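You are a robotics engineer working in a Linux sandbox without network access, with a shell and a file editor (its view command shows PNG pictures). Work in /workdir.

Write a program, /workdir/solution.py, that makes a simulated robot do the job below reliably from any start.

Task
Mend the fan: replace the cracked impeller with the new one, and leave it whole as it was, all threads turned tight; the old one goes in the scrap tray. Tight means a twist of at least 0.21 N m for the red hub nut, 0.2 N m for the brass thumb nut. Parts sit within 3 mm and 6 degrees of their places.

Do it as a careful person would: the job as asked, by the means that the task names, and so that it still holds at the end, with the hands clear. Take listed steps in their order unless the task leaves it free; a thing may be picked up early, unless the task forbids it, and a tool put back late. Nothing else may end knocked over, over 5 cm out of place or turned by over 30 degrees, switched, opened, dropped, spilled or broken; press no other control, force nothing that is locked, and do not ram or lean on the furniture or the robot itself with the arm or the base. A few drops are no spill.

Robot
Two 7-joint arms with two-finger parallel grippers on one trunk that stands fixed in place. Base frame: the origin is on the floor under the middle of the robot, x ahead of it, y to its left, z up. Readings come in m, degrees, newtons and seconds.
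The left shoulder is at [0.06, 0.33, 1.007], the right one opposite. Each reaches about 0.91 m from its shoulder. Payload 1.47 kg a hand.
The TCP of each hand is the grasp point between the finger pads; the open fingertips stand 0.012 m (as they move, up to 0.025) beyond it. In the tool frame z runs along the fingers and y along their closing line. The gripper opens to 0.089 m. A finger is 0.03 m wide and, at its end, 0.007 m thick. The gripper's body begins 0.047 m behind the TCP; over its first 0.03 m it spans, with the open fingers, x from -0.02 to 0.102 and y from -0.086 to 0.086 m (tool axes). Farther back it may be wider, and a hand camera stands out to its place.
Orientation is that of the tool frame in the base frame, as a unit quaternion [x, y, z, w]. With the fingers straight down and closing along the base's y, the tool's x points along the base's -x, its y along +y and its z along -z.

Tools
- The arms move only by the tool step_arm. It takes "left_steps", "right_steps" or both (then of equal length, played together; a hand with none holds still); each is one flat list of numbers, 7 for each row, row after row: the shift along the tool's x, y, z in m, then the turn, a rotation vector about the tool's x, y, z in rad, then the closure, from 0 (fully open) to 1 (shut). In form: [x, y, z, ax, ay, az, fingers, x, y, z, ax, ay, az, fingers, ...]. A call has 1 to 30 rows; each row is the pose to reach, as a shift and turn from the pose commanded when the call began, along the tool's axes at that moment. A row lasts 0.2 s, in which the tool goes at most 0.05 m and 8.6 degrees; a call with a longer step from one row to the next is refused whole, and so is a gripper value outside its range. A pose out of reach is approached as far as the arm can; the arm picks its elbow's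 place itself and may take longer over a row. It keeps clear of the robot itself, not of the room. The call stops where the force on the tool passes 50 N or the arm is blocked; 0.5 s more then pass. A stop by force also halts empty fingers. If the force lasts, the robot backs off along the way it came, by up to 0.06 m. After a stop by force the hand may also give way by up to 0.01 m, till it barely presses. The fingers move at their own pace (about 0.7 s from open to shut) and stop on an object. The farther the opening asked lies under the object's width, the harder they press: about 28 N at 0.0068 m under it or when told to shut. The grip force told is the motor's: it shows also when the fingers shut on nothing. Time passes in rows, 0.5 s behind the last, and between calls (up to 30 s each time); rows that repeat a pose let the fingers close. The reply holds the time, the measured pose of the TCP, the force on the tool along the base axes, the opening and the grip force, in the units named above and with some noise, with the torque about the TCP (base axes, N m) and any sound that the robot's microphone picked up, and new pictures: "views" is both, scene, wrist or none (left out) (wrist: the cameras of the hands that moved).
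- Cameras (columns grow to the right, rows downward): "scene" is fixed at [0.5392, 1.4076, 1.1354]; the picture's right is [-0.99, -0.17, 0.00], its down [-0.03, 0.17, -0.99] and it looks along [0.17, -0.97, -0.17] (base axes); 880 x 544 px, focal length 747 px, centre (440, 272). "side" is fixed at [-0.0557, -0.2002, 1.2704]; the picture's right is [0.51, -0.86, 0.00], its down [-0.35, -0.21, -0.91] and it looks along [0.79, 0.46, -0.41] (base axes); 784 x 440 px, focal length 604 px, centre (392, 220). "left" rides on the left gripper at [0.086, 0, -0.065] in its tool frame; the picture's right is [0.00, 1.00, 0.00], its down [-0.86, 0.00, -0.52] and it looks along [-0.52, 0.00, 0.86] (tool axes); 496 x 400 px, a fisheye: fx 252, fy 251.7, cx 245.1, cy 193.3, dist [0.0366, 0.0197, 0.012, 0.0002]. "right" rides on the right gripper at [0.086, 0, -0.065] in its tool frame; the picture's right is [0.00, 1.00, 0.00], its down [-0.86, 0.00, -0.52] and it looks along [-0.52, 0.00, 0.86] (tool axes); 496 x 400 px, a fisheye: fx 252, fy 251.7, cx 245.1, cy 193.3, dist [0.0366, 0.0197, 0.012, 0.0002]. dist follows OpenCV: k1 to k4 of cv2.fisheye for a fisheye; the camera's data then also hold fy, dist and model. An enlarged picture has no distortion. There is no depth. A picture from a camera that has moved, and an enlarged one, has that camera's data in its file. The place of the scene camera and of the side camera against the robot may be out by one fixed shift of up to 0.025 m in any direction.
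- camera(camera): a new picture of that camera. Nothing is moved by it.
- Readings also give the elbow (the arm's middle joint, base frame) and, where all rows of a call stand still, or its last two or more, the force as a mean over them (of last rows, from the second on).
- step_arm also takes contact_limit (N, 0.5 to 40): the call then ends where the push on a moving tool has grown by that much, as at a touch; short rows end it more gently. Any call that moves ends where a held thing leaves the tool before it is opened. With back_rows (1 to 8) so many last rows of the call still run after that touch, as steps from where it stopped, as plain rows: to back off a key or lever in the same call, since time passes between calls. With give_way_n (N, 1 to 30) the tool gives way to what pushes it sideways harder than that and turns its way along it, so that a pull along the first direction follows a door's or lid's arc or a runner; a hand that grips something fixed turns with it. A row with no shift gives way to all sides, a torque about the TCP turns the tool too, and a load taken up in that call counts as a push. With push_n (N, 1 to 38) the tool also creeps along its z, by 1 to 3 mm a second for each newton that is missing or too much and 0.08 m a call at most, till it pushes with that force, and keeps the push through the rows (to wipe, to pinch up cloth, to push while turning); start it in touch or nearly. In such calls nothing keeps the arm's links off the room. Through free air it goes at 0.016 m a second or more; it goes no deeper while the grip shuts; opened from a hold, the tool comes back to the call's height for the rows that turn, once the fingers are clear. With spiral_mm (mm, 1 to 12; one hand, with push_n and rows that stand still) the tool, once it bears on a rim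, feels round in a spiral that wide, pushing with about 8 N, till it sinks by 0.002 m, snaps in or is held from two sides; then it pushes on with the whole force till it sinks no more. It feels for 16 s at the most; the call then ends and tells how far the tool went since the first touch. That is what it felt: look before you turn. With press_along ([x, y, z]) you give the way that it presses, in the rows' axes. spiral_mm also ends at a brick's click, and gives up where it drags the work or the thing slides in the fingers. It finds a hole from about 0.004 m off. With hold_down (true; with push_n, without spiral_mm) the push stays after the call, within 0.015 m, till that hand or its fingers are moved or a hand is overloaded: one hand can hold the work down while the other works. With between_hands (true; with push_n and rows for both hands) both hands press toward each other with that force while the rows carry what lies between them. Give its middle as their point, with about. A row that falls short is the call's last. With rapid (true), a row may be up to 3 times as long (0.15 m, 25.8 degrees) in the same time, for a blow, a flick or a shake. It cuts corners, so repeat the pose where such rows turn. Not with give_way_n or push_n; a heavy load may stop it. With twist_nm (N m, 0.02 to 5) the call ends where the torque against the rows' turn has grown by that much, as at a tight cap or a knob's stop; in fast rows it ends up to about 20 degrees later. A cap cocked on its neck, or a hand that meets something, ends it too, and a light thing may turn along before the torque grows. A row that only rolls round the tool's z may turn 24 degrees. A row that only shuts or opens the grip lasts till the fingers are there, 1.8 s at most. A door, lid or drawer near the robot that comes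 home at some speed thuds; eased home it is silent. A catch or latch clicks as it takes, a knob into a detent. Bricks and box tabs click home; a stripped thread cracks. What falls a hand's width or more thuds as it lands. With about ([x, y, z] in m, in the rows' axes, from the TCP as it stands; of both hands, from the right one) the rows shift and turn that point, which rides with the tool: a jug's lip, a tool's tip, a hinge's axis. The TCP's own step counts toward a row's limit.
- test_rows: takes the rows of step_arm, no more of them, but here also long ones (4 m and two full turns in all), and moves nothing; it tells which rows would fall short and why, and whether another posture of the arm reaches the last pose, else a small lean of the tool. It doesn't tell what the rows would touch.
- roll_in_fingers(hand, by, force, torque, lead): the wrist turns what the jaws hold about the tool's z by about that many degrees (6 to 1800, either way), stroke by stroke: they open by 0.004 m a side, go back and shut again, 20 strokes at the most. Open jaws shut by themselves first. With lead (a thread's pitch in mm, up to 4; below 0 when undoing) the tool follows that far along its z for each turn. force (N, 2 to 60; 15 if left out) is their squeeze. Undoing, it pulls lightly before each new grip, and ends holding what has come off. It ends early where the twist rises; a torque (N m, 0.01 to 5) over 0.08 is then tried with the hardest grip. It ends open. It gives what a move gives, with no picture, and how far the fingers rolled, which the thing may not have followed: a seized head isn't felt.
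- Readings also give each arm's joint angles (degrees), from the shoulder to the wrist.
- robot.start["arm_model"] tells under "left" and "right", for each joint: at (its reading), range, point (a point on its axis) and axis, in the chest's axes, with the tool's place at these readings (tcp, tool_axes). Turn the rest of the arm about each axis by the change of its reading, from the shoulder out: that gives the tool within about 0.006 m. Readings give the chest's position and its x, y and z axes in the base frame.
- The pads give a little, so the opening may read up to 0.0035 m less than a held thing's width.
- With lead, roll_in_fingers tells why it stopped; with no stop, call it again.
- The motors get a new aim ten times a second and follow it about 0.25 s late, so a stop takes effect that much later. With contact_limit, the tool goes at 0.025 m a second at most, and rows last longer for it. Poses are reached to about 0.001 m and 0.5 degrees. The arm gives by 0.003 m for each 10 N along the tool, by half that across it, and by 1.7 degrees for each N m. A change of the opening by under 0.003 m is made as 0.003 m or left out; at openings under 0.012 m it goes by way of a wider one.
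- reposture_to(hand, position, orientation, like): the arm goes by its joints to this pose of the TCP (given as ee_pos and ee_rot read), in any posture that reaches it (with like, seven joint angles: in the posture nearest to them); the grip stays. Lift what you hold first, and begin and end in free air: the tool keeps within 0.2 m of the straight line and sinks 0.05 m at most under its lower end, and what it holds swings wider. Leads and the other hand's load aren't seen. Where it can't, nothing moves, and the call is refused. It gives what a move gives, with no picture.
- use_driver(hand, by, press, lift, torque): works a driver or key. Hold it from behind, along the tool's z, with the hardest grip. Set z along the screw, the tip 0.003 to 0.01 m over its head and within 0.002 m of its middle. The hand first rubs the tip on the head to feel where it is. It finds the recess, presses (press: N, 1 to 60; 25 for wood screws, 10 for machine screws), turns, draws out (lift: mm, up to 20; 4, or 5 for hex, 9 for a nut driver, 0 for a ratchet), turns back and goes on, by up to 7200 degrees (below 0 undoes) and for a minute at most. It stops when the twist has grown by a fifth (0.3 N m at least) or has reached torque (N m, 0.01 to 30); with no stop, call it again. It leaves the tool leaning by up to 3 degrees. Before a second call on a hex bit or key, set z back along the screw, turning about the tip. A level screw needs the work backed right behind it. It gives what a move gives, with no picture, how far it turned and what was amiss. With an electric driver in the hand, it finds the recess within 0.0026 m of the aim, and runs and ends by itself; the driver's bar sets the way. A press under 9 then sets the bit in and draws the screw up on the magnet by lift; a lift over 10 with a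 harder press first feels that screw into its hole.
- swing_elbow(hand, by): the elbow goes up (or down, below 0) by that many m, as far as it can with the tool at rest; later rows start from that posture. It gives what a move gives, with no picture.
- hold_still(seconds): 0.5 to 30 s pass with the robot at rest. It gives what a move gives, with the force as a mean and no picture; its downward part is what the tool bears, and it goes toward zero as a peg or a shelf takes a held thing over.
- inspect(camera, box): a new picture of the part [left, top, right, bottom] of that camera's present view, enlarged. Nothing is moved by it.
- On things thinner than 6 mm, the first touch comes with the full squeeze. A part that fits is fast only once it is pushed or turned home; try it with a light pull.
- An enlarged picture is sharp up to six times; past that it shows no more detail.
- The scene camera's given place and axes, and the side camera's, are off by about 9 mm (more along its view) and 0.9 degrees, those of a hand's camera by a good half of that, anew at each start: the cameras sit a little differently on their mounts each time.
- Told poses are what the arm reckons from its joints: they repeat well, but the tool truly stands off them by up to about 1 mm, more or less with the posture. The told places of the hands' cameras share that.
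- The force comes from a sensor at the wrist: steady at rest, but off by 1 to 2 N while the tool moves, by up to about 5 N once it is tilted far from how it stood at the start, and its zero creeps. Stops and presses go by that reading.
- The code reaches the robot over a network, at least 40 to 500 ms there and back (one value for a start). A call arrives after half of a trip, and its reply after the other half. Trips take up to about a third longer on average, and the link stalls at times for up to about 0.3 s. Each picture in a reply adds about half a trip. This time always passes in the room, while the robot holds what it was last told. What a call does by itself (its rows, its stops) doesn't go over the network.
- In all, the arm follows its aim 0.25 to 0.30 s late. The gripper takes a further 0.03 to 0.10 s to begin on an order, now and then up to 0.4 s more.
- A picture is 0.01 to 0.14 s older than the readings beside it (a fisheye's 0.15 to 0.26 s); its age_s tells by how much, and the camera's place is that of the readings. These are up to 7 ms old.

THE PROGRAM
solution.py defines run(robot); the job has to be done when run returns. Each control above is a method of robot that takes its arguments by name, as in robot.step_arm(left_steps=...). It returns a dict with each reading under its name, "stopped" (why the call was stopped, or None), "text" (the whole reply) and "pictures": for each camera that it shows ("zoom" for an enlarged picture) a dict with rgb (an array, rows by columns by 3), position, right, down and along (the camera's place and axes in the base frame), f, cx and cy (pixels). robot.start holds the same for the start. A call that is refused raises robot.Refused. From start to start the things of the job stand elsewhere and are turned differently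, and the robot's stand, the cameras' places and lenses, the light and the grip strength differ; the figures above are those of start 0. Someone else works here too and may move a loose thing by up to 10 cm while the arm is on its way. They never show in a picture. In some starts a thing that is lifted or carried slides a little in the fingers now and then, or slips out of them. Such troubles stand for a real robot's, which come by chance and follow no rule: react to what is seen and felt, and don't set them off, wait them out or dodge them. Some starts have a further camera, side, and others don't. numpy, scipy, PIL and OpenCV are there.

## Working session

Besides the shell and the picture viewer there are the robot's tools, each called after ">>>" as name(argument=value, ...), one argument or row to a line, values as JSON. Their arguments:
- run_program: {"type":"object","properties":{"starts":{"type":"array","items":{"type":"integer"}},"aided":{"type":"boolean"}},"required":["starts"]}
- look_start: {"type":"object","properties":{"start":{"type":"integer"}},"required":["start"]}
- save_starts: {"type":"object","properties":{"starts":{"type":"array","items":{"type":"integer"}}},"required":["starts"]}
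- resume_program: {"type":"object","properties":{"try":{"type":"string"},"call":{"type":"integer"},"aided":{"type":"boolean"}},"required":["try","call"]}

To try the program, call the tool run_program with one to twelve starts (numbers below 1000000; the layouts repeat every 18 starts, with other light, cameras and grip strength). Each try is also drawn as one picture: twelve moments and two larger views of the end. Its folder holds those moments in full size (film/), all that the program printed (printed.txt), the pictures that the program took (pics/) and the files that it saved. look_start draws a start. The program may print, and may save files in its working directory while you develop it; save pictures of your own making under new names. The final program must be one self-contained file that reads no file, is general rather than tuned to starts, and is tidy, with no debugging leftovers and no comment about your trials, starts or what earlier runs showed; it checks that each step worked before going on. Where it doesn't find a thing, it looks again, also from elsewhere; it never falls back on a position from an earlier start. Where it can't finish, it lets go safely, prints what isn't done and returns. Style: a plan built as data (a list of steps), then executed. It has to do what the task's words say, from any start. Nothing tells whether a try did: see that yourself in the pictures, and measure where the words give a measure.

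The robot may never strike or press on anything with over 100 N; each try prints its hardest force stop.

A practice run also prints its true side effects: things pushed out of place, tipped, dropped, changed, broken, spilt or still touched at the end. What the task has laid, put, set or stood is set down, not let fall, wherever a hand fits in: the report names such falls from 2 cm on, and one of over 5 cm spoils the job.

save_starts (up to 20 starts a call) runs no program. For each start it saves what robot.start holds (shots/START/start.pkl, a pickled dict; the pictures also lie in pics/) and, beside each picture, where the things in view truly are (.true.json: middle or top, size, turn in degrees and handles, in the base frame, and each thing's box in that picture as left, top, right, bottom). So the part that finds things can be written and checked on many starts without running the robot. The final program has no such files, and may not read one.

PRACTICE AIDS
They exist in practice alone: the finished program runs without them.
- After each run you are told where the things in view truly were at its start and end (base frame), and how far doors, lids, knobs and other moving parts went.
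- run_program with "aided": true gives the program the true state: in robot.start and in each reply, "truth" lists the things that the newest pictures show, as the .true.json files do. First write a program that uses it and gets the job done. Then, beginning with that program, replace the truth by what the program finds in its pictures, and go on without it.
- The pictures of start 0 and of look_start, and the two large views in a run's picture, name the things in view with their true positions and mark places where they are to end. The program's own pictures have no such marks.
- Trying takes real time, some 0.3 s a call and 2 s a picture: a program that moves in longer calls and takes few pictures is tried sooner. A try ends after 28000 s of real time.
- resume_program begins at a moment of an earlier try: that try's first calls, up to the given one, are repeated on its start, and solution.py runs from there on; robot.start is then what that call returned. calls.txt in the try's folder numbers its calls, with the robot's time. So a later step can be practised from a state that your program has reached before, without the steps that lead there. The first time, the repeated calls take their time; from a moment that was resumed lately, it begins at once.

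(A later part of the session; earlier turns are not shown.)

```bash
cd /workdir; cat src/c_hand.py
```

```text
# ------------------------------------------------------------------------------------------------------ moving

@dataclass
class Load:
    """How a part sits in the fingers."""
    part: Part
    offset: np.ndarray          # its top in the tool's axes
    lean: float                 # the tool's lean at which the part is upright
    spin: float                 # its turn less the tool's yaw


class Hand:
    """One arm with its gripper and camera."""

    def __init__(self, robot, side):
        self.robot, self.side = robot, side
        self.shoulder = np.add(robot.start["chest position"], [0.06, 0.33 if side == "left" else -0.33, 0.0])
        model = robot.start["arm_model"][side]
        self.wrist_sense = -np.sign(np.dot(model["axis"][-1], model["tool_axes"][2]))
        self.load = None
        self.correction = np.zeros(6)
        self.calibrated = False
        self.read(robot.start)
        self.opening = self.width
        self.lens = robot.camera(camera=side)["pictures"][side]
        shades = np.log(self.lens["rgb"].reshape(-1, 3) + 10.0)
        self.gains = np.exp(-np.median(shades - shades.mean(1, keepdims=True), axis=0))

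    def read(self, reply):
        self.tcp = np.array(reply[self.side + "_ee_pos"])
        self.axes = Rotation.from_quat(reply[self.side + "_ee_rot"]).as_matrix()
        self.yaw = bearing(self.axes[:, 1]) + 90
        self.lean = np.degrees(np.arcsin(self.axes[2, 0]))
        self.width = reply[self.side + "_width"]
        self.twist = reply[self.side + "_wrist_torque"][2]      # against a clockwise turn
        self.wrist = reply[self.side + "_joint angles"][-1] * self.wrist_sense      # grows with the yaw

    def outward(self, point):
        """The yaw at which the wrist is in the middle of its range."""
        return bearing(point - self.shoulder)

    def reach(self, z, lean=0.0):
        """How far from the shoulder, seen from above, the TCP gets with ease."""
        rise = z + 0.247 * np.cos(np.radians(lean)) - self.shoulder[2]
        return 0.076 + np.sqrt(0.635 ** 2 - rise ** 2) + 0.247 * np.sin(np.radians(lean))

    def lean_for(self, point):
        """The least outward lean that brings a point, and the way up from it, within reach."""
        distance = apart(point, self.shoulder)
        return next((lean for lean in range(45) if distance <= self.reach(point[2] + CLEARING, lean)), 45)

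    def over(self, point, lean=0.0, z=TRAVEL):
        """The place above a point, or the nearest one within reach."""
        share = min(1.0, self.reach(z, lean) / apart(point, self.shoulder))
        return at_height(self.shoulder + (point - self.shoulder) * share, z)

    def row(self, shift=(0, 0, 0), turn=(0, 0, 0)):
        return [*shift, *turn, float(np.clip(1 - self.opening / FULL_OPENING, 0, 1))]

    def play(self, rows, **feel):
        """Run rows. Tells whether they ended at what was to be felt; any other stop is a trouble."""
        reply = self.robot.step_arm(**{self.side + "_steps": np.ravel(rows).tolist()}, views="none", **feel)
        self.read(reply)
        if self.load and self.width < self.load.part.kind.width - 0.008:
            part, part.top = self.load.part, self.load_top()
            self.load = None
            raise Trouble(f"the {part.name} slipped out of the fingers")
        if reply["stopped"] and not feel:
            raise Trouble(f"the {self.side} arm was stopped: {reply['stopped']}")
        return bool(reply["stopped"])

    def go(self, point, yaw=None, lean=None, pace=0.04, **feel):
        """Move the TCP along a straight line, by a pace for each row. Tells whether it ended at a touch."""
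        yaw, lean = self.yaw if yaw is None else yaw, self.lean if lean is None else lean
        for _ in range(8):
            now = self.outward(self.tcp) + self.wrist
            now += wrap(self.yaw - now)
            turn = self.outward(point) + wrap(yaw - self.outward(point)) - now
            count = int(max(np.linalg.norm(point - self.tcp) / pace, np.hypot(turn, lean - self.lean) / 7.5)) + 1
            rows = []
            for share in np.minimum(np.arange(1, min(count + 2, 28)) / count, 1):
                axes = orientation(now + turn * share, self.lean + (lean - self.lean) * share)
                rows.append(self.row((point - self.tcp) * share @ self.axes,
                                     Rotation.from_matrix(self.axes.T @ axes).as_rotvec()))
            if self.play(rows, **feel):
                return True
            if count <= len(rows) and np.linalg.norm(point - self.tcp) < 0.003 and abs(wrap(yaw - self.yaw)) < 2:
                return False
        raise Trouble(f"the {self.side} arm does not reach {np.round(point, 3)}")

    def rise(self):
        if self.tcp[2] < TRAVEL - 0.004:
            self.go(self.over(self.tcp, self.lean))

    def travel(self, point, yaw=None, lean=0.0, z=TRAVEL):
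        """Go up, then across to above a point."""
        self.rise()
        self.go(self.over(point, lean, z), self.outward(point) if yaw is None else yaw, lean)

    def rest(self):
        """Get out of the way, high up and to the side."""
        place = at_height(self.shoulder + [0.3, 0.13 * np.sign(self.shoulder[1]), 0.0], 1.12)
        self.rise()
        self.go(place, self.outward(place), 0.0)

    def fingers(self, opening):
        self.opening = opening
        self.play([self.row()])

    def grip(self, part):
        self.fingers(0.0)
        if abs(self.width - part.kind.width) > 0.003:
            raise Trouble(f"the fingers did not shut on the {part.name}")
        self.load = Load(part, (part.top - self.tcp) @ self.axes * [1, 0, 1], self.lean, part.spin - self.yaw)

    def lift(self):
        """Pull the gripped part up gently. Tells whether it came free."""
        start = self.tcp
        return not (self.go(start + 0.004 * UP, pace=0.001, contact_limit=4)
                    or self.go(start + (CLEARING - GRIP_HEIGHT) * UP, pace=0.004, contact_limit=6))

    def release(self, kind):
        self.load = None
        self.fingers(kind.width + 0.01)

    def load_top(self):
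        return self.tcp + self.axes @ self.load.offset

    def tcp_for(self, top, yaw):
        """Where the TCP has to be for the held part to stand upright with its top at a place."""
        return top - orientation(yaw, self.load.lean) @ self.load.offset

    def carry(self, top, yaw, **feel):
        return self.go(self.tcp_for(top, yaw), yaw, self.load.lean, **feel)

    def lower(self, top, yaw, force):
        """Lower the held part till it bears. Tells how far its top then is over the place."""
        if not self.carry(top + 0.005 * UP, yaw, pace=0.003, contact_limit=force):
            self.carry(top - 0.006 * UP, yaw, pace=0.0015, contact_limit=force)
        return self.load_top()[2] - top[2]

    def feel_in(self, top):
        """Feel round for the pin that the held part bears on. Tells how far its top then is over the place."""
        self.play([self.row()] * 3, push_n=8, spiral_mm=3, press_along=(-UP @ self.axes).tolist())
        return self.load_top()[2] - top[2]

    def regrip(self, kind, wrist, z):
        """Open the fingers, roll the wrist to an angle, go to a height and shut them again."""
        turn, sink = self.wrist - wrist, self.tcp[2] - z
        count = int(abs(turn) / ROLL_STEP) + 1
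        self.opening = kind.width + 0.009
        rows = [self.row((0, 0, sink * share), (0, 0, np.radians(turn) * share))
                for share in np.arange(count + 1) / count]
        self.opening = 0.0
        self.play(rows + [self.row(rows[-1][:3], rows[-1][3:6])])
        if abs(self.width - kind.width) > 0.003:
            raise Trouble("the fingers did not shut on the nut")

    def roll(self, turn, pitch, step=ROLL_STEP, **feel):
        """Turn what is gripped, clockwise from above, following its thread. Tells whether a twist ended it."""
        count = int(np.ceil(abs(turn) / step))
        return self.play([self.row((0, 0, pitch * angle / 360), (0, 0, np.radians(angle)))
                          for angle in turn * np.arange(1, count + 1) / count], **feel)

    def view(self, picture, tcp=None, correction=None):
        """A picture with its camera's true pose: the told one, corrected for how it sits on its mount."""
        tcp, correction = self.tcp if tcp is None else tcp, self.correction if correction is None else correction
        told = np.column_stack([picture["right"], picture["down"], picture["along"]])
        origin = tcp + told @ CAMERA_AXES.T @ (CAMERA_PLACE + correction[:3])
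        return View(picture, origin, told @ Rotation.from_rotvec(correction[3:]).as_matrix(), self.gains)

    def glance(self):
        return self.view(self.robot.camera(camera=self.side)["pictures"][self.side])

    def look(self, point, radius):
        """An enlarged view of a level circle."""
        rim = (point + radius * heading(np.arange(0, 360, 30)) - self.tcp) @ self.axes
        pixels = project(self.lens, (rim - CAMERA_PLACE - self.correction[:3]) @ CAMERA_AXES)
        size = np.array(self.lens["rgb"].shape[1::-1]) - 1
        half = np.clip(np.ptp(pixels, axis=0).max() / 2 + 6, 40, size.min() / 2)
        middle = np.clip((pixels.min(0) + pixels.max(0)) / 2, half, size - half)
        box = [int(edge) for edge in (*(middle - half), *(middle + half))]
        return self.view(self.robot.inspect(camera=self.side, box=box)["pictures"]["zoom"])

    def measure(self, radii, guess, reach, spread):
        """The view and the middle of level circles near a guess, or None. Their size tells their height."""
        for _ in range(2):
            view = self.look(guess, max(radii) + reach + spread)
            score, guess = search_rings(view, guess, radii, reach, spread)
            if score < 0.4:
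                return None
            if reach <= 0.006:
                break
            reach, spread = 0.003, min(spread, 0.004)
        share, centre, _ = fit_rings(view, guess, radii)
        return (view, centre) if share > 0.3 else None

    def sight(self, radii, guess, reach=0.005, spread=0.0):
        """The middle of level circles near a guess, at the guess's height if that agrees with their size."""
        found = self.measure(radii, guess, reach, spread if self.calibrated else max(spread, 0.012))
        if found is None:
            return None
        view, centre = found
        agrees = abs(centre[2] - guess[2]) < (view.origin[2] - guess[2]) * 0.00014 / max(radii)
        return view.along(centre, guess[2]) if agrees else centre

    def calibrate(self, radii, target):
        """Learn how the camera sits on its mount, from many sides of circles whose height is known."""
        z, outward, guess, sightings = target[2], self.outward(target), target, []
        for turn, back, side, rise in ((0, 0.06, 0, 0), (0, 0.03, 0.06, 0), (0, 0.03, -0.06, 0), (120, 0, 0, 0),
                                       (0, 0, 0, -0.035), (-120, 0, 0, 0), (0, 0, 0, 0.08)):
            place = target - back * heading(outward) + side * heading(outward + 90)
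            self.go(self.over(place, z=TRAVEL + rise), outward + turn, 0.0)
            found = self.measure(radii, guess, 0.02, 0.012)
            if found:
                view, centre = found
                sightings.append((view.picture, self.tcp, (centre - view.origin) @ view.axes))
                guess = at_height(centre, z)
        if len(sightings) < 6:
            raise Trouble(f"the {self.side} camera lost sight of its target")

        def misses(x):
            errors = []
            for picture, tcp, local in sightings:
                told = dict(picture, rgb=np.zeros((1, 1, 3)))
                view = self.view(told, tcp, x[:6] * [1, 1, 1, 10, 10, 10] / 1000)
                centre, truth = view.origin + view.axes @ local, at_height(target, z) + np.r_[x[6:], 0] / 1000
                errors.append([*(view.along(centre, z) - truth)[:2], (centre[2] - z) * 0.03 / (view.origin[2] - z)])
            return np.ravel(errors) * 1000

        best = least_squares(lambda x: np.r_[misses(x), 0.03 * x[:3], 0.3 * x[3:6]], np.zeros(8)).x
        if np.abs(misses(best)).max() > 1.0:
            raise Trouble(f"the views of the {self.side} camera disagree")
        self.correction, self.calibrated = best[:6] * [1, 1, 1, 10, 10, 10] / 1000, True

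    def check_load(self):
        """See how the held part sits in the fingers by now. Tells whether it was made out."""
        load, kind, hinge = self.load, self.load.part.kind, self.axes[:, 1]
        guess = self.load_top()
        view = self.look(guess, kind.radius + 0.006 if kind is GUARD else kind.width / 2 + 0.01)
        upright = self.axes @ orientation(self.yaw, load.lean).T @ turned(self.yaw + load.spin)
        for tilt in (0, -8, 8, -16, 16, -26, 26):
            frame = turned(tilt, hinge) @ upright
            if kind is GUARD:
                share, top, frame = max((fit_guard(view, guess - sink * UP, frame) for sink in (0, 0.004, 0.008)),
                                        key=lambda entry: entry[0])
            else:
                _, top = search_rings(view, guess - 0.003 * UP, kind.rings, 0.007, 0.006, frame)
                share, top, frame = fit_rings(view, top, kind.rings, frame, hinge)
            if share > 0.45:
                load.offset = (top - self.tcp) @ self.axes
                load.lean = np.degrees(np.arcsin(frame[:, 2] @ self.axes[:, 0]))
                load.spin = bearing(frame[:, 0]) - self.yaw
                return True
        return False
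```

```bash
cd /workdir; cat src/d_job.py
```

```text
# ----------------------------------------------------------------------------------------------------- the job

THUMB_NUTS = ("first thumb nut", "second thumb nut", "third thumb nut")


class Job:
    """What is known about the bench, and the steps of the work. Each step may be repeated after a trouble."""

    def __init__(self, robot):
        self.left, self.right = Hand(robot, "left"), Hand(robot, "right")
        self.nuts = [Part(name, THUMB_NUT, BRASS, post=post) for post, name in enumerate(THUMB_NUTS)]
        self.guard = Part("guard", GUARD, dark_wire)
        self.hub_nut = Part("hub nut", HUB_NUT, RED)
        self.cracked = Part("cracked impeller", IMPELLER, TAN)
        self.new = Part("new impeller", IMPELLER, white, mounted=False)
        self.stack = [self.guard, self.hub_nut, self.cracked, self.new, Part("collar", COLLAR, white)]
        self.parts = {part.name: part for part in self.nuts + self.stack}
        self.fan = self.tray = self.grid = self.bare = None
        self.spin = self.blade_spin = 0.0       # of the first post, and of the blades as they were found
        self.fan_known = False
        self.drawn = np.zeros(3)                # how far the fan has been drawn from its place

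    # Finding

    def place_of(self, part):
        """Where the top of a part is when it sits on the fan."""
        off_centre = 0.0 if part.post is None else POST_CIRCLE * heading(self.spin + 120.0 * part.post)
        return at_height(self.fan + off_centre, part.kind.seat)

    def uppermost(self):
        return next(part for part in self.stack if part.mounted)

    def examine(self, hand, part, guess, reach=0.005, spread=0.0):
        """Look closely for a part near a guess, and note its place. Tells whether it is there."""
        kind, spin = part.kind, part.spin
        if kind is GUARD:
            view = hand.look(guess, kind.radius + reach)
            if reach > 0.005:
                matches = [match for rise in (-0.006, 0.0, 0.006)
                           for match in pattern_matches(view, part, guess + rise * UP, reach, 0.001)]
                if not matches:
                    return False
                guess = max(matches, key=lambda match: match[0])[1]
                marks = (THUMB_NUT.rings, guess[2] - 0.001), (EYELET_RINGS, guess[2] - EYELET_DEPTH)
                spin += wrap(triangle_spin(view, guess, marks) - spin, kind.symmetry)
            share, top, frame = fit_guard(view, guess, turned(spin))
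            top, spin = top if share > 0.4 else None, bearing(frame[:, 0])
        else:
            top = hand.sight(kind.rings, guess, reach, spread)
            if kind is IMPELLER and top is not None and reach > 0.005:
                matches = pattern_matches(hand.glance(), part, top, 0.004)
                spin = matches[0][2] / 5 if matches else spin
        if top is not None:
            part.top, part.spin = top, spin
        return top is not None

    def visit(self, hand, part, guess, reach, spread):
        """Go above a guess and examine a part there."""
        lean = hand.lean_for(guess)
        back, z = (0.04, TRAVEL + 0.04) if part.kind is GUARD else (0.0, TRAVEL)
        hand.rise()
        hand.opening = part.kind.width + 0.012
        hand.travel(guess - back * heading(hand.outward(guess)), lean=lean, z=z)
        return self.examine(hand, part, guess, reach, spread)

    def overlook(self, hand, point):
        """A view from high up, straight down on a point."""
        hand.travel(point - 0.09 * heading(hand.outward(point)), lean=25.0, z=TRAVEL + 0.12)
        return hand.glance()

    def locate(self, hand, part):
        """Find a part: where it was last seen, or else anywhere round there."""
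        last, kind = part.top, part.kind
        if self.visit(hand, part, last, 0.012, kind.thread if part.mounted else 0.0):
            return
        if part.mounted and self.fan_known:
            self.lose_fan()
        others = [other.top for other in self.parts.values()
                  if other.kind is kind and other is not part and other.top is not None]
        level = at_height(last, kind.seat if part.mounted else BENCH + kind.height)
        for shift in ((0, 0, 0), (-0.06, 0.12, 0), (-0.06, -0.12, 0), (0.08, 0, 0)):
            matches = pattern_matches(self.overlook(hand, level + shift), part, level, 0.25)
            guesses = [top for _, top, _ in matches if all(apart(top, other) > kind.radius for other in others)]
            if any(self.visit(hand, part, guess, 0.02, 0.008) for guess in guesses[:3]):
                return
        raise Trouble(f"the {part.name} is not to be found")

    def settle_fan(self, centre, spin):
        self.fan, self.spin = at_height(centre, BENCH), self.spin + wrap(spin - self.spin, 120)
        for part in self.parts.values():
            if part.mounted:
                part.top = at_height(self.place_of(part), part.kind.seat if part.top is None else part.top[2])
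        self.fan_known = True

    def lose_fan(self):
        self.fan_known = False
        raise Trouble("the fan is not where it was")

    def find_fan(self):
        """Find the fan from what is uppermost on it, unless nothing has put its place in doubt."""
        if not self.fan_known:
            part = self.uppermost()
            self.locate(self.left, part)
            if part is self.guard:
                self.settle_fan(part.top, part.spin)
            else:
                self.overlook(self.left, part.top)
                view = self.left.look(part.top, FRAME_RADIUS + 0.02)
                self.settle_fan(part.top, triangle_spin(view, part.top, (STUD, SHOULDER)))

    def sight_mark(self, mark, place, back=0.0):
        """The exact middle of a mark of the fan, seen from above or from farther back."""
        hand, (radii, z) = self.left, mark
        lean = hand.load.lean if hand.load else hand.lean_for(place)
        for turn in (0, 50, -50):
            yaw = hand.outward(place) + turn
            hand.travel(place - back * heading(yaw), yaw, lean)
            found = hand.measure(radii, at_height(place, z), 0.004, 0.0)
            if found:
                return found[0].along(found[1], z)
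        return self.lose_fan()

    def sight_studs(self):
        studs = np.array([self.sight_mark(STUD, self.place_of(nut)) for nut in self.nuts])
        turns = [wrap(bearing(stud - studs.mean(0)) - self.spin, 120) for stud in studs]
        self.settle_fan(studs.mean(0), self.spin + np.mean(turns))

    def find_tray(self, hand):
        for shift in ((0, 0, 0), (0, 0, 0), (-0.06, 0.1, 0), (-0.06, -0.1, 0), (0, 0, 0)):
            share, middle = match_tray(self.overlook(hand, self.tray + shift), self.tray, 0.15)
            if share > 0.4:
                moved, self.tray = apart(middle, self.tray), middle
                if moved < 0.02:
                    return
        raise Trouble("the scrap tray is not to be found")

    # Making room

    def loose_things(self, but=None):
        """The middles and radii of what lies on the bench, or is to lie there."""
        things = [(self.tray, TRAY_SIDE * 0.7)]
        for part in self.parts.values():
            places = (part.spot, None if part.mounted else part.top)
            things += [(place, part.kind.radius) for place in places if place is not None and part is not but]
        return things

    def scrapping_hand(self):
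        return self.left if self.left.lean_for(self.tray) <= LEAN_AT_FAN else self.right

    def allot_spot(self, part):
        """Choose where a part is to wait: on the bare bench, within reach and with room round it."""
        room = distance_transform_edt(self.bare) * apart(self.grid[0, 0], self.grid[0, 1])
        for place, radius in self.loose_things(but=part) + [(self.fan, BASE_RADIUS)]:
            room = np.minimum(room, apart(self.grid, place) - radius)
        taker = self.scrapping_hand() if part is self.cracked else self.left
        giving, taking = apart(self.grid, self.left.shoulder), apart(self.grid, taker.shoulder)
        strain = np.maximum(np.maximum(giving, taking) - 0.66, 0)
        fit = ((room > part.kind.radius + 0.005) & (giving < 0.73) & (taking < 0.77) & (np.minimum(giving, taking) > 0.3)
               & (apart(self.grid, self.fan) > 0.19) & (self.grid[..., 0] < (self.fan - self.drawn)[0] + 0.02))
        if not fit.any():
            raise Trouble(f"there is no room for the {part.name}")
        merit = np.minimum(room - part.kind.radius, 0.05) - 0.5 * strain - 0.1 * apart(self.grid, self.fan)
        part.spot = self.grid[best_cell(np.where(fit, merit, -1))]

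    def clear_yaw(self, hand, point, spin=0.0, period=10.0):
        """Of the yaws a period apart, the one nearest to outward at which the gripper's body clears the fan."""
        outward = hand.outward(point)

        def cost(yaw):
            ahead, aside = heading(np.array([yaw, yaw + 90])) @ (self.fan - point)
            gap = np.hypot(max(-0.045 - ahead, ahead - 0.105, 0), max(abs(aside) - 0.086, 0)) - FRAME_RADIUS
            return abs(yaw - outward) + 10000 * max(0.015 - gap, 0)

        turns = wrap(spin - outward + np.arange(0, 360, period))
        return min(outward + turns[np.abs(turns) < 130], key=cost)

    def slide_fan(self, shift):
        """Slide the fan over the bench by what is uppermost on it."""
        hand, part, start = self.left, self.uppermost(), self.fan
        self.straddle(hand, part, hand.lean_for(part.top + shift))
        hand.grip(part)
        self.drawn = self.drawn + shift
        self.fan_known = False
        hand.go(hand.tcp + shift, pace=0.006)
        part.top = hand.load_top()
        hand.release(part.kind)
        self.find_fan()
        self.drawn = self.drawn - shift + self.fan - start

    # Handling

    def straddle(self, hand, part, lean=0.0):
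        """Bring the open fingers round a part."""
        self.locate(hand, part)
        lean = max(lean, hand.lean_for(part.top))
        yaw = self.clear_yaw(hand, part.top, *((part.spin + 60, 120) if part.kind is GUARD else ()))
        above = GRIP_HEIGHT * UP + 0.015 * np.sin(np.radians(lean)) * (UP - heading(yaw))
        hand.travel(part.top, yaw, lean)
        hand.go(part.top + above + 0.03 * UP)
        if not self.examine(hand, part, part.top):
            raise Trouble(f"the {part.name} is no longer where it was")
        hand.go(part.top + above + 0.018 * UP)
        if hand.go(part.top + above, pace=0.003, contact_limit=5):
            raise Trouble(f"the fingers met something at the {part.name}")

    def pick(self, hand, part, lean=0.0):
        if hand.load is None:
            if part.mounted:
                self.find_fan()
            self.straddle(hand, part, lean)
            hand.grip(part)
            if not hand.lift():
                hand.release(part.kind)
                raise Trouble(f"the {part.name} does not come free")
            if part is self.cracked and part.mounted:
                self.blade_spin = part.spin
            part.mounted = False

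    def set_down(self, hand, place, floor):
        """Put the held part down. Tells whether it did get down to the floor; if not, it is still held."""
        part = hand.load.part
        top, yaw = at_height(place, floor + part.kind.height), self.clear_yaw(hand, place)
        hand.travel(top, yaw, hand.load.lean)
        hand.check_load()
        hand.carry(top + 0.04 * UP, yaw)
        if hand.lower(top, yaw, 3) > 0.007:
            hand.rise()
            return False
        part.top, part.spin = at_height(hand.load_top(), top[2]), hand.yaw + hand.load.spin
        hand.release(part.kind)
        hand.rise()
        return True

    def put_aside(self, hand):
        part = hand.load.part
        for _ in range(3):
            if part.spot is None:
                self.allot_spot(part)
            if self.set_down(hand, part.spot, BENCH):
                return
            self.bare &= apart(self.grid, part.spot) > part.kind.radius + 0.04
            part.spot = None
        raise Trouble(f"the {part.name} finds no free place on the bench")

    def let_go(self):
        """After a trouble: put down what is held, open the fingers and get clear."""
        for hand in (self.right, self.left):
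            if hand.load and not hand.load.part.mounted:
                self.put_aside(hand)
            hand.load = None
            hand.fingers(max(hand.opening, hand.width + 0.01))
            hand.rise()
        self.right.rest()

    # The steps

    def survey(self):
        """Look over the bench for the fan, the new impeller, the tray and bare places."""
        self.right.rest()
        views = []
        for x, lean in ((0.5, 25.0), (0.42, 15.0), (0.52, 40.0)):
            for y in (0.55, 0.33, 0.11, -0.11):
                self.left.go(np.array([x, y, 1.12]), 0.0, lean)
                views.append(self.left.glance())
            guards, impellers = ([match for view in views
                                  for match in pattern_matches(view, part, np.array([0.6, view.origin[1], z]), 0.3)]
                                 for part, z in ((self.guard, GUARD.seat), (self.new, BENCH + IMPELLER.height)))
            trays = [match_tray(view, np.array([0.62, view.origin[1] - 0.05, 0.0]), 0.3) for view in views]
            guard, new, tray = (max(found, key=lambda match: match[0], default=(0,))
                                for found in (guards, impellers, trays))
            if guard[0] > 0.28 and new[0] > 0.37 and tray[0] > 0.85:
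                self.guard.top, self.new.top, self.tray = guard[1], new[1], tray[1]
                self.grid, self.bare = bare_bench(views, guard[1], min(guard[1][0] - 0.095, new[1][0] - 0.017))
                return
        raise Trouble("the fan, the new impeller and the tray are not all to be seen")

    def tune_camera(self):
        self.find_fan()
        nearest = min((nut.top for nut in self.nuts), key=lambda top: apart(top, self.left.shoulder))
        self.left.calibrate(THUMB_NUT.rings, at_height(nearest, THUMB_NUT.seat))
        self.fan_known = False

    def look_closer(self):
        self.locate(self.left, self.new)
        self.find_tray(self.left)

    def draw_fan_near(self):
        """Bring all three posts within reach of the upright tool, by the shortest way that is free."""
        for _ in range(3):
            self.find_fan()
            posts = [self.place_of(nut) for nut in self.nuts]
            if max(apart(post, self.left.shoulder) for post in posts) <= UPRIGHT_REACH:
                return
            shifts = plane_grid(np.zeros(3), 0.2, 0.005).reshape(-1, 3)
            fit = np.all([apart(post + shifts, self.left.shoulder) < UPRIGHT_REACH - 0.008 for post in posts], axis=0)
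            for place, radius in self.loose_things():
                fit &= apart(self.fan + shifts, place) >= min(BASE_RADIUS + radius + 0.005, apart(self.fan, place))
            if fit.any():
                self.slide_fan(min(shifts[fit], key=np.linalg.norm))
        raise Trouble("the fan cannot be brought within reach")

    def make_room(self):
        for part in (self.cracked, self.guard, *self.nuts, self.hub_nut):
            if part is not self.cracked or self.scrapping_hand() is self.right:
                self.allot_spot(part)

    def unscrew(self, part):
        """Turn a nut till it has risen off its thread, and lift it off."""
        hand, kind = self.left, part.kind
        if not part.mounted:
            return
        self.draw_fan_near()
        self.straddle(hand, part)
        free = kind.seat + kind.thread
        for _ in range(4):
            for _ in range(max(2, int((free - part.top[2]) / kind.pitch * 180 / WRIST_RANGE) + 1)):
                hand.regrip(kind, -WRIST_RANGE, kind.seat + GRIP_HEIGHT)
                hand.roll(-2 * WRIST_RANGE, kind.pitch)
            hand.release(kind)
            if not self.examine(hand, part, at_height(part.top, free), spread=kind.thread):
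                raise Trouble(f"the {part.name} is not to be seen between the fingers")
            if part.top[2] > free - 0.002:
                hand.go(part.top + GRIP_HEIGHT * UP)
                hand.grip(part)
                if hand.lift():
                    part.mounted = False
                    return
                hand.release(kind)
        raise Trouble(f"the {part.name} does not come off its thread")

    def set_aside(self, part):
        if part.spot is None:
            self.allot_spot(part)
        self.pick(self.left, part, self.left.lean_for(part.spot))
        self.put_aside(self.left)

    def scrap(self, part):
        """Lay a part in the tray; where that is far, the right hand takes the part over on the bench."""
        hand = self.scrapping_hand()
        if hand is self.right:
            if part.mounted or hand.lean_for(part.top) > 20:
                self.set_aside(part)
            self.left.rest()
            if not hand.calibrated:
                self.locate(hand, part)
                hand.calibrate(part.kind.rings, at_height(part.top, BENCH + part.kind.height))
        self.pick(hand, part, hand.lean_for(self.tray))
        self.find_tray(hand)
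        if not self.set_down(hand, self.tray, TRAY_FLOOR):
            raise Trouble(f"the {part.name} does not get down into the tray")
        self.find_tray(hand)
        self.locate(hand, part)
        if apart(part.top, self.tray) > 0.03 or part.top[2] > TRAY_FLOOR + part.kind.height + 0.006:
            raise Trouble(f"the {part.name} does not lie in the tray")
        part.spot = None
        self.right.rest()

    def put_on(self, part):
        """Lower a part over its pin or pins, as far as it goes without turning."""
        hand, kind = self.left, part.kind
        self.find_fan()
        if kind.thread:
            self.draw_fan_near()
        if kind is GUARD:
            self.sight_studs()
        self.pick(hand, part)
        mark = (HUB_NUT.rings, HUB_NUT.seat) if kind is GUARD else kind.pin
        middle = self.sight_mark(mark, self.place_of(part), 0.0 if kind.thread else CAMERA_PLACE[0])
        top, outward = at_height(middle, kind.seat + kind.thread), hand.outward(middle)
        hand.travel(top, outward, hand.load.lean)
        if not hand.check_load():
            raise Trouble(f"the {part.name} is not to be made out in the fingers")
        spin = self.spin if kind is GUARD else self.blade_spin
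        yaw = outward + wrap(spin - hand.load.spin - outward, kind.symmetry)
        hand.travel(top, yaw, hand.load.lean)
        for rise in (0.008, 0.004):
            hand.carry(at_height(top, kind.pin[1] + kind.height + rise), yaw)
        if hand.lower(top, yaw, 5) > 0.002 and hand.feel_in(top) > 0.002:
            raise Trouble(f"the {part.name} does not go on")
        part.top, part.spin, part.spot, part.mounted = top, hand.yaw + hand.load.spin, None, True
        hand.release(kind)
        seen = self.examine(hand, part, top, spread=0.004) if kind.thread else self.visit(hand, part, top, 0.012, 0.0)
        if not seen or apart(part.top, top) > 0.003 or abs(part.top[2] - top[2]) > 0.003:
            raise Trouble(f"the {part.name} does not sit in its place")
        part.top = top

    def seated(self, hand, part):
        return (self.examine(hand, part, at_height(part.top, part.kind.seat), spread=part.kind.thread)
                and part.top[2] < part.kind.seat + 0.0015)

    def tighten(self, part):
        """Run a nut down its thread, then turn it on by small steps till it bears the twist asked for at rest."""
        hand, kind = self.left, part.kind
        z = kind.seat + GRIP_HEIGHT
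        if np.linalg.norm(hand.tcp - part.top) < 0.025:
            hand.go(at_height(part.top, z + kind.thread), lean=0.0)
        else:
            self.draw_fan_near()
            self.straddle(hand, part)
        zero, borne = hand.twist, 0.0
        for _ in range(16):
            hand.regrip(kind, WRIST_RANGE, z)
            if hand.roll(2 * WRIST_RANGE, kind.pitch, twist_nm=0.15) and self.seated(hand, part):
                break
        else:
            raise Trouble(f"the {part.name} does not run down its thread")
        hand.regrip(kind, 90, z)
        for turn in range(0, 180, 3):
            hand.roll(3, 0.0)
            borne = max(borne, hand.twist - zero)
            if turn > 20 and hand.twist - zero > kind.tight + np.interp(turn, (60, 180), (0.08, 0.02)):
                break
        hand.release(kind)
        hand.rise()
        if borne < kind.tight + 0.02:
            raise Trouble(f"the {part.name} bears only {borne:.2f} N m")
        print(f"The {part.name} bears {borne:.2f} N m.")

    def push_fan_back(self):
        for _ in range(3):
            self.find_fan()
            if np.linalg.norm(self.drawn) < 0.005:
                return
            self.slide_fan(-self.drawn)
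        raise Trouble("the fan does not go back to its place")

    def look_over(self):
        """See that the guard and its nuts are down in their places."""
        self.fan_known = False
        self.find_fan()
        for part in (self.guard, *self.nuts):
            self.locate(self.left, part)
            if np.linalg.norm(part.top - self.place_of(part)) > 0.004:
                raise Trouble(f"the {part.name} is not in its place")

    def withdraw(self):
        self.left.rest()
        self.right.rest()


PLAN = [
    ("survey", None),
    ("tune_camera", None),
    ("look_closer", None),
    ("draw_fan_near", None),
    ("make_room", None),
    *[(action, nut) for nut in THUMB_NUTS for action in ("unscrew", "set_aside")],
    ("set_aside", "guard"),
    ("unscrew", "hub nut"),
    ("set_aside", "hub nut"),
    ("scrap", "cracked impeller"),
    ("put_on", "new impeller"),
    ("put_on", "hub nut"),
    ("tighten", "hub nut"),
    ("put_on", "guard"),
    *[(action, nut) for nut in THUMB_NUTS for action in ("put_on", "tighten")],
    ("push_fan_back", None),
    ("look_over", None),
    ("withdraw", None),
]
ATTEMPTS = 5


def wording(step):
    return " ".join(filter(None, step)).replace("_", " ")


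def carry_out(job, step, troubles):
    """Do one step, letting go and beginning it anew after each trouble. Tells whether it was done."""
    action, name = step
    for _ in range(ATTEMPTS):
        try:
            getattr(job, action)(*([job.parts[name]] if name else []))
            return True
        except troubles as trouble:
            print(f"{wording(step)}: {trouble}")
        for _ in range(ATTEMPTS):
            try:
                job.let_go()
                break
            except troubles as trouble:
                print(f"letting go: {trouble}")
    return False


def run(robot):
    job = Job(robot)
    for number, step in enumerate(PLAN):
        if not carry_out(job, step, (Trouble, robot.Refused)):
            print("Not done: " + "; ".join(map(wording, PLAN[number:])))
            return
    print("The fan is mended.")
```

```bash
cd /workdir; cat dev/dbg.py; echo ------; cat dev/ed.py; echo ------; cat dev/lib.py; echo ------; cat dev/lg.sh; echo -----; cat dev/pic.py; echo -----; cat dev/build.sh; ls runs; ls shots; nproc
```

```text
# ---- development logging
import traceback as _tb, pickle as _pk
np.set_printoptions(precision=4, suppress=True, linewidth=220)
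_S = dict(t=0.0, n=0, truth=None, pic=0)
def _log(*a):
    with open("log.txt", "a") as f: print("%4d %6.1f" % (_S["n"], _S["t"]), *a, file=f)
class _Spy:
    def __init__(s, r): s._r = r; s.start = r.start; s.Refused = r.Refused
    def __getattr__(s, name):
        def call(**kw):
            try: r = getattr(s._r, name)(**kw)
            except s._r.Refused as e:
                _log("REFUSED", name, e); raise
            _S["n"] += 1; _S["t"] = r.get("time", _S["t"])
            if r.get("truth"): _S["truth"] = r["truth"]
            if name == "step_arm":
                h = "left" if "left_steps" in kw else "right"
                R = Rotation.from_quat(r[h + "_ee_rot"]).as_matrix()
                extra = [l[:160] for l in r["text"].split("\n") if not l.startswith(("left_", "right_", "chest", "time", "left joints", "right joints", "stopped in"))]
                _log("   ", h[0], len(kw[h + "_steps"]) // 7, np.array(r[h + "_ee_pos"]), "yaw %.1f lean %.1f" % (bearing(R[:, 1]) + 90, np.degrees(np.arcsin(R[2, 0]))), "J7", r[h + "_joint angles"][-1],
                     "w", r[h + "_width"], "F", r[h + "_force"], "Tz", r[h + "_wrist_torque"][2], {k: v for k, v in kw.items() if k not in ("views", h + "_steps", "press_along")} or "", (r["stopped"] or "")[:75], extra or "")
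            return r
        return call
def _near(p):
    T = [t for t in _S["truth"] or [] if "centre" in t and "foot_top_z" in t and t["name"] != "fan motor"]
    if not T or p is None: return ""
    t = min(T, key=lambda t: np.linalg.norm(np.r_[t["centre"][:2], t["foot_top_z"][1]] - p))
    return "| %s %s top %s yaw %s tilt %s" % (t["name"], t["centre"][:2], t["foot_top_z"][1], t["yaw"], t["tilt"])
def _wrap(cls, name, say):
    f = getattr(cls, name)
    def g(self, *a, **k):
        r = f(self, *a, **k); _log(name, *say(self, r, *a)); return r
    setattr(cls, name, g)
_wrap(Job, "examine", lambda s, r, h, p, g, *a: (p.name, r, "guess", g, "->", p.top, "spin %.1f" % p.spin, _near(p.top)))
_wrap(Job, "sight_mark", lambda s, r, m, p, *a: (m, p, "->", r))
_wrap(Job, "settle_fan", lambda s, r, *a: (s.fan, s.spin))
_wrap(Job, "find_tray", lambda s, r, *a: (s.tray, _near(s.tray)))
_wrap(Job, "allot_spot", lambda s, r, p: (p.name, p.spot))
_wrap(Hand, "calibrate", lambda s, r, *a: (s.correction * 1000,))
_wrap(Hand, "check_load", lambda s, r: (r, s.load.offset, "lean %.1f spin %.1f" % (s.load.lean, s.load.spin), s.load_top(), _near(s.load_top())))
_wrap(Hand, "lower", lambda s, r, *a: ("%.4f" % r,))
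_wrap(Hand, "feel_in", lambda s, r, *a: ("%.4f" % r,))
for _n in ("search_rings", "fit_rings", "fit_guard", "match_tray"):
    def _mk(f, n):
        def g(*a, **k):
            r = f(*a, **k); _log("      ", n, "%.2f" % r[0], r[1]); return r
        return g
    globals()[_n] = _mk(globals()[_n], _n)
_carry, _run, _init = carry_out, run, Trouble.__init__
def _tinit(s, *a): _init(s, *a); _log("TROUBLE", *a)
Trouble.__init__ = _tinit
def carry_out(job, step, troubles):
    _log("STEP", step)
    with open("states.pkl", "ab") as f:
        _pk.dump((_S["n"], step, {k: v for k, v in vars(job).items() if k in ("fan", "tray", "grid", "bare", "spin", "blade_spin", "fan_known", "drawn")},
                  {p.name: (p.mounted, p.top, p.spin, p.spot) for p in job.parts.values()}, [(h.correction, h.calibrated, h.gains, h.opening) for h in (job.left, job.right)]), f)
    return _carry(job, step, troubles)
def run(robot):
    try: _run(_Spy(robot))
    except Exception: print(_tb.format_exc()[-900:])
------
def sub(f,a,b):
    f='/workdir/src/'+{'a':'a_head.py','b':'b_vision.py','c':'c_hand.py','d':'d_job.py'}[f]
    s=open(f).read(); assert s.count(a)==1,(f,a,s.count(a)); open(f,'w').write(s.replace(a,b))
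------
import sys,pickle,glob,json
sys.path.insert(0,'/workdir/dev')
from mont import mont
import types
for _f in sorted(glob.glob('/workdir/src/*.py')): exec(compile(open(_f).read(),_f,'exec'))
np.set_printoptions(precision=4,suppress=True,linewidth=200)
def load(r,name='shots.pkl'): return pickle.load(open(f'/workdir/runs/{r}/{name}','rb'))
def oldview(s,x=np.zeros(6)):
    C=np.c_[s['right'],s['down'],s['along']]
    return View(s,s['tcp']+C@(np.array([0,-.04,-.1002])+x[:3]),C@Rotation.from_rotvec(x[3:]).as_matrix(),np.ones(3))
def bgr(v): return np.clip(v if isinstance(v,np.ndarray) else v.rgb,0,255).astype(np.uint8)[:,:,::-1].copy()
def dots(v,P,im,col=(255,0,255)):
    for u in v.pixels(P): cv2.circle(im,(int(u[0]*16),int(u[1]*16)),14,col,-1,cv2.LINE_AA,4)
    return im
def circ(c,radii,frame=np.eye(3),n=48): return np.vstack([c+r*heading(np.arange(0,360,360/n))@frame.T for r in radii])
def gmodel(top,frame): return np.vstack([circ(top-.018*frame[:,2],WIRE_RINGS,frame)]+[circ(top-.016*frame[:,2]+frame@(.084*heading(120.*k)),(.009,),frame,16) for k in range(3)])

def runview(run,call):
    """the View taken at a call of a logged run"""
    import re,pic
    p=pic.table(run)[call];j=json.load(open(p[:-3]+'json'));j['rgb']=cv2.imread(p)[:,:,::-1]
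    side,corr='left',dict(left=np.zeros(6),right=np.zeros(6))
    for l in open(f'/workdir/runs/{run}/log.txt'):
        w=l.split()
        if int(w[0])>=call: break
        if w[2] in 'lr': side={'l':'left','r':'right'}[w[2]]
        if w[2]=='calibrate': corr[side]=np.array(l[l.index('[')+1:l.index(']')].split(),float)/1000
    c=corr[side];T=np.c_[j['right'],j['down'],j['along']]
    im=cv2.imread(f'/workdir/runs/{run}/pics/'+('001_left' if side=='left' else '002_right')+'.png')[:,:,::-1]
    sh=np.log(im.reshape(-1,3)+10.);g=np.exp(-np.median(sh-sh.mean(1,keepdims=True),axis=0))
    return View(j,np.array(j['position'])+T@CAMERA_AXES.T@c[:3],T@Rotation.from_rotvec(c[3:]).as_matrix(),g)
------
#!/bin/bash
# usage: lg.sh RUN from to [all]
awk -v a=$2 -v b=$3 '$1>=a && $1<=b' /workdir/runs/$1/log.txt | if [ "$4" = all ]; then cat; elif [ "$4" = brief ]; then grep -Ev "^ *[0-9]+ +[0-9.]+     " ; else grep -Ev "search_rings|match_tray"; fi | sed -E 's/ +/ /g; s/\(left hand\)|\(right hand\)//; s/the force on the tool changed.*/TOUCH/; s/the torque grew.*/TWIST/; s/contact_limit/cl/' | cut -c1-${W:-190}
-----
"""pic.py RUN cols size call call ...  -> dev/view.png with the pictures taken at these calls"""
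import sys,glob,cv2,numpy as np
sys.path.insert(0,'/workdir/dev')
from mont import mont
def table(run):
    calls=[int(l.split()[0]) for l in open(f'/workdir/runs/{run}/calls.txt') if l.split()[-1] in('inspect','camera')]
    pics=[p for p in sorted(glob.glob(f'/workdir/runs/{run}/pics/*.png'),key=lambda p:int(p.split('/')[-1].split('_')[0])) if not p.split('/')[-1].startswith('000')]
    return dict(zip(calls,pics))
if __name__=='__main__':
    T=table(sys.argv[1]);ims=[]
    for c in sys.argv[4:]:
        im=cv2.imread(T[int(c)]);cv2.putText(im,c,(5,25),0,.9,(0,255,0),2);ims.append(im)
    cv2.imwrite('/workdir/dev/view.png',mont(ims,int(sys.argv[2]),int(sys.argv[3])))
-----
#!/bin/bash
cd /workdir; python3 - "$@" <<'PY'
import glob,sys
s='\n\n\n'.join(open(f).read().strip('\n') for f in sorted(glob.glob('src/*.py')))+'\n'
for f in sys.argv[1:]: s+=open('dev/'+f).read()
open('solution.py','w').write(s);compile(s,'s','exec');print(len(s.split('\n')),'lines')
PY
002_start2
003_start5
004_start5
005_start12
005_start5
005_start8
006_start10
006_start14
006_start5
006_start9
007_start5
008_start10
008_start5
008_start9
009_start5
010_start0
010_start1
010_start11
010_start12
010_start13
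010_start14
010_start2
010_start3
010_start4
010_start6
010_start7
010_start8
011_start0
012_start0
012_start3
013_start12
013_start13
013_start14
013_start17
013_start2
013_start4
013_start6
013_start8
014_start12
014_start5
015_start0
015_start12
015_start4
015_start5
016_start0
016_start1
016_start12
016_start2
016_start3
016_start6
016_start7
016_start8
016_start9
0
1
10
11
12
13
14
15
16
17
2
3
4
5
6
7
8
9
2
```

```bash
cd /workdir; cat runs/016_start8/printed.txt | head -20; grep -n "TROUBLE" runs/016_start8/log.txt | head; ls runs/016_start8; N=$(grep -m1 TROUBLE runs/016_start8/log.txt | awk '{print $1}'); dev/lg.sh 016_start8 $((N-8)) $((N+14)) all
```

```text
unscrew second thumb nut: the second thumb nut slipped out of the fingers
unscrew second thumb nut: the second thumb nut is no longer where it was
unscrew second thumb nut: the second thumb nut is no longer where it was
unscrew second thumb nut: the second thumb nut is no longer where it was
unscrew second thumb nut: the second thumb nut is no longer where it was
Not done: unscrew second thumb nut; set aside second thumb nut; unscrew third thumb nut; set aside third thumb nut; set aside guard; unscrew hub nut; set aside hub nut; scrap cracked impeller; put on new impeller; put on hub nut; tighten hub nut; put on guard; put on first thumb nut; tighten first thumb nut; put on second thumb nut; tighten second thumb nut; put on third thumb nut; tighten third thumb nut; push fan back; look over; withdraw
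151: 110  226.1 TROUBLE the second thumb nut slipped out of the fingers
165: 120  240.2 TROUBLE the second thumb nut is no longer where it was
178: 129  252.3 TROUBLE the second thumb nut is no longer where it was
191: 138  264.2 TROUBLE the second thumb nut is no longer where it was
204: 147  275.6 TROUBLE the second thumb nut is no longer where it was
calls.txt
film
film.png
log.txt
pics
printed.txt
solution.py
states.pkl
 102 211.6 l 12 [0.4638 0.1131 0.8871] yaw 112.2 lean -0.2 J7 140.8 w 0.0248 F [-2.6, -1.0, 0.4] Tz -0.03 
 103 215.9 l 14 [0.4643 0.1137 0.8875] yaw 190.0 lean 0.2 J7 -140.7 w 0.0244 F [-0.8, 2.0, 0.3] Tz -0.03 
 104 218.9 l 12 [0.4642 0.113 0.8881] yaw 112.3 lean 0.0 J7 141.1 w 0.0244 F [-2.4, -0.9, 0.0] Tz 0.0 
 105 219.9 l 1 [0.4643 0.113 0.8882] yaw 112.3 lean 0.0 J7 141.0 w 0.0344 F [-0.1, -0.2, -0.1] Tz 0.0 
 106 219.9 search_rings 0.80 [0.4639 0.1133 0.881 ]
 106 219.9 fit_rings 0.98 [0.4638 0.1136 0.8811]
 106 219.9 examine second thumb nut True guess [0.4637 0.1139 0.881 ] -> [0.4638 0.1135 0.881 ] spin 0.0 | brass thumb nut [0.464, 0.114] top 0.881 yaw -28.0 tilt 0
 107 221.2 l 2 [0.4637 0.1137 0.8931] yaw 112.3 lean 0.0 J7 140.9 w 0.0344 F [-0.1, -0.4, -0.3] Tz -0.01 
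 108 222.5 l 1 [0.4639 0.1137 0.8932] yaw 112.3 lean 0.1 J7 141.3 w 0.0244 F [-0.7, -0.5, 0.4] Tz -0.02 
 109 224.3 l 6 [0.4635 0.1142 0.8966] yaw 112.3 lean -0.0 J7 140.7 w 0.0244 F [0.0, -0.1, -0.2] Tz -0.02 {'cl': 4} 
 110 226.1 l 13 [0.4639 0.1135 0.923 ] yaw 112.3 lean -0.1 J7 140.5 w 0.0 F [-0.2, -0.3, 0.2] Tz -0.01 {'cl': 6} stopped in row 8 : the held thing left the tool; the commanded p 
 110 226.1 TROUBLE the second thumb nut slipped out of the fingers
 111 226.9 r 1 [ 0.3602 -0.4594 1.1197] yaw -23.3 lean 0.0 J7 15.2 w 0.0888 F [0.3, -0.1, -0.4] Tz 0.01 
 112 228.0 l 1 [0.4639 0.1135 0.923 ] yaw 112.3 lean -0.0 J7 140.5 w 0.01 F [-0.2, -0.4, 0.2] Tz -0.01 
 113 229.2 l 2 [0.4638 0.1139 0.9397] yaw 112.3 lean -0.2 J7 140.3 w 0.01 F [0.1, -0.3, -0.2] Tz -0.02 
 114 230.2 r 2 [ 0.3602 -0.4594 1.1197] yaw -23.3 lean 0.0 J7 15.2 w 0.0888 F [0.2, -0.1, -0.5] Tz 0.0 
 115 234.9 l 20 [0.4637 0.1132 0.9405] yaw -28.5 lean 0.1 J7 -0.2 w 0.0368 F [0.2, -0.4, 0.0] Tz -0.01 
 116 234.9 search_rings 0.46 [0.4811 0.1167 0.9168]
 117 234.9 search_rings 0.48 [0.4822 0.1157 0.9188]
 117 234.9 fit_rings 0.72 [0.4821 0.116 0.9184]
 117 234.9 examine second thumb nut True guess [0.464 0.1133 0.9108] -> [0.4821 0.116 0.9184] spin 0.0 | brass thumb nut [0.464, 0.114] top 0.881 yaw -21.0 tilt 0
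 118 239.1 l 16 [0.4826 0.1169 0.9392] yaw 80.2 lean -0.0 J7 107.3 w 0.0368 F [-0.2, -0.4, -0.1] Tz -0.01 
 119 240.2 l 2 [0.4815 0.1151 0.9616] yaw 80.2 lean -0.0 J7 107.3 w 0.0368 F [0.0, -0.4, 0.0] Tz 0.0 
 120 240.2 search_rings 0.18 [0.4834 0.1208 0.9184]
 120 240.2 examine second thumb nut False guess [0.4821 0.116 0.9184] -> [0.4821 0.116 0.9184] spin 0.0 | brass thumb nut [0.464, 0.114] top 0.881 yaw -21.0 tilt 0
 120 240.2 TROUBLE the second thumb nut is no longer where it was
 121 241.1 r 1 [ 0.3602 -0.4594 1.1197] yaw -23.3 lean 0.0 J7 15.2 w 0.0888 F [0.1, -0.1, -0.4] Tz 0.0 
 122 242.2 l 1 [0.4815 0.1152 0.9614] yaw 80.2 lean -0.0 J7 107.3 w 0.0468 F [-0.3, -0.4, 0.0] Tz 0.0 
 123 243.2 r 2 [ 0.3603 -0.461 1.1207] yaw -23.3 lean 0.0 J7 15.0 w 0.0888 F [0.1, -0.1, -0.5] Tz 0.0 
 124 247.0 l 16 [0.4829 0.116 0.9397] yaw -26.7 lean 0.1 J7 0.4 w 0.0368 F [-0.1, -0.3, 0.2] Tz -0.01 
```

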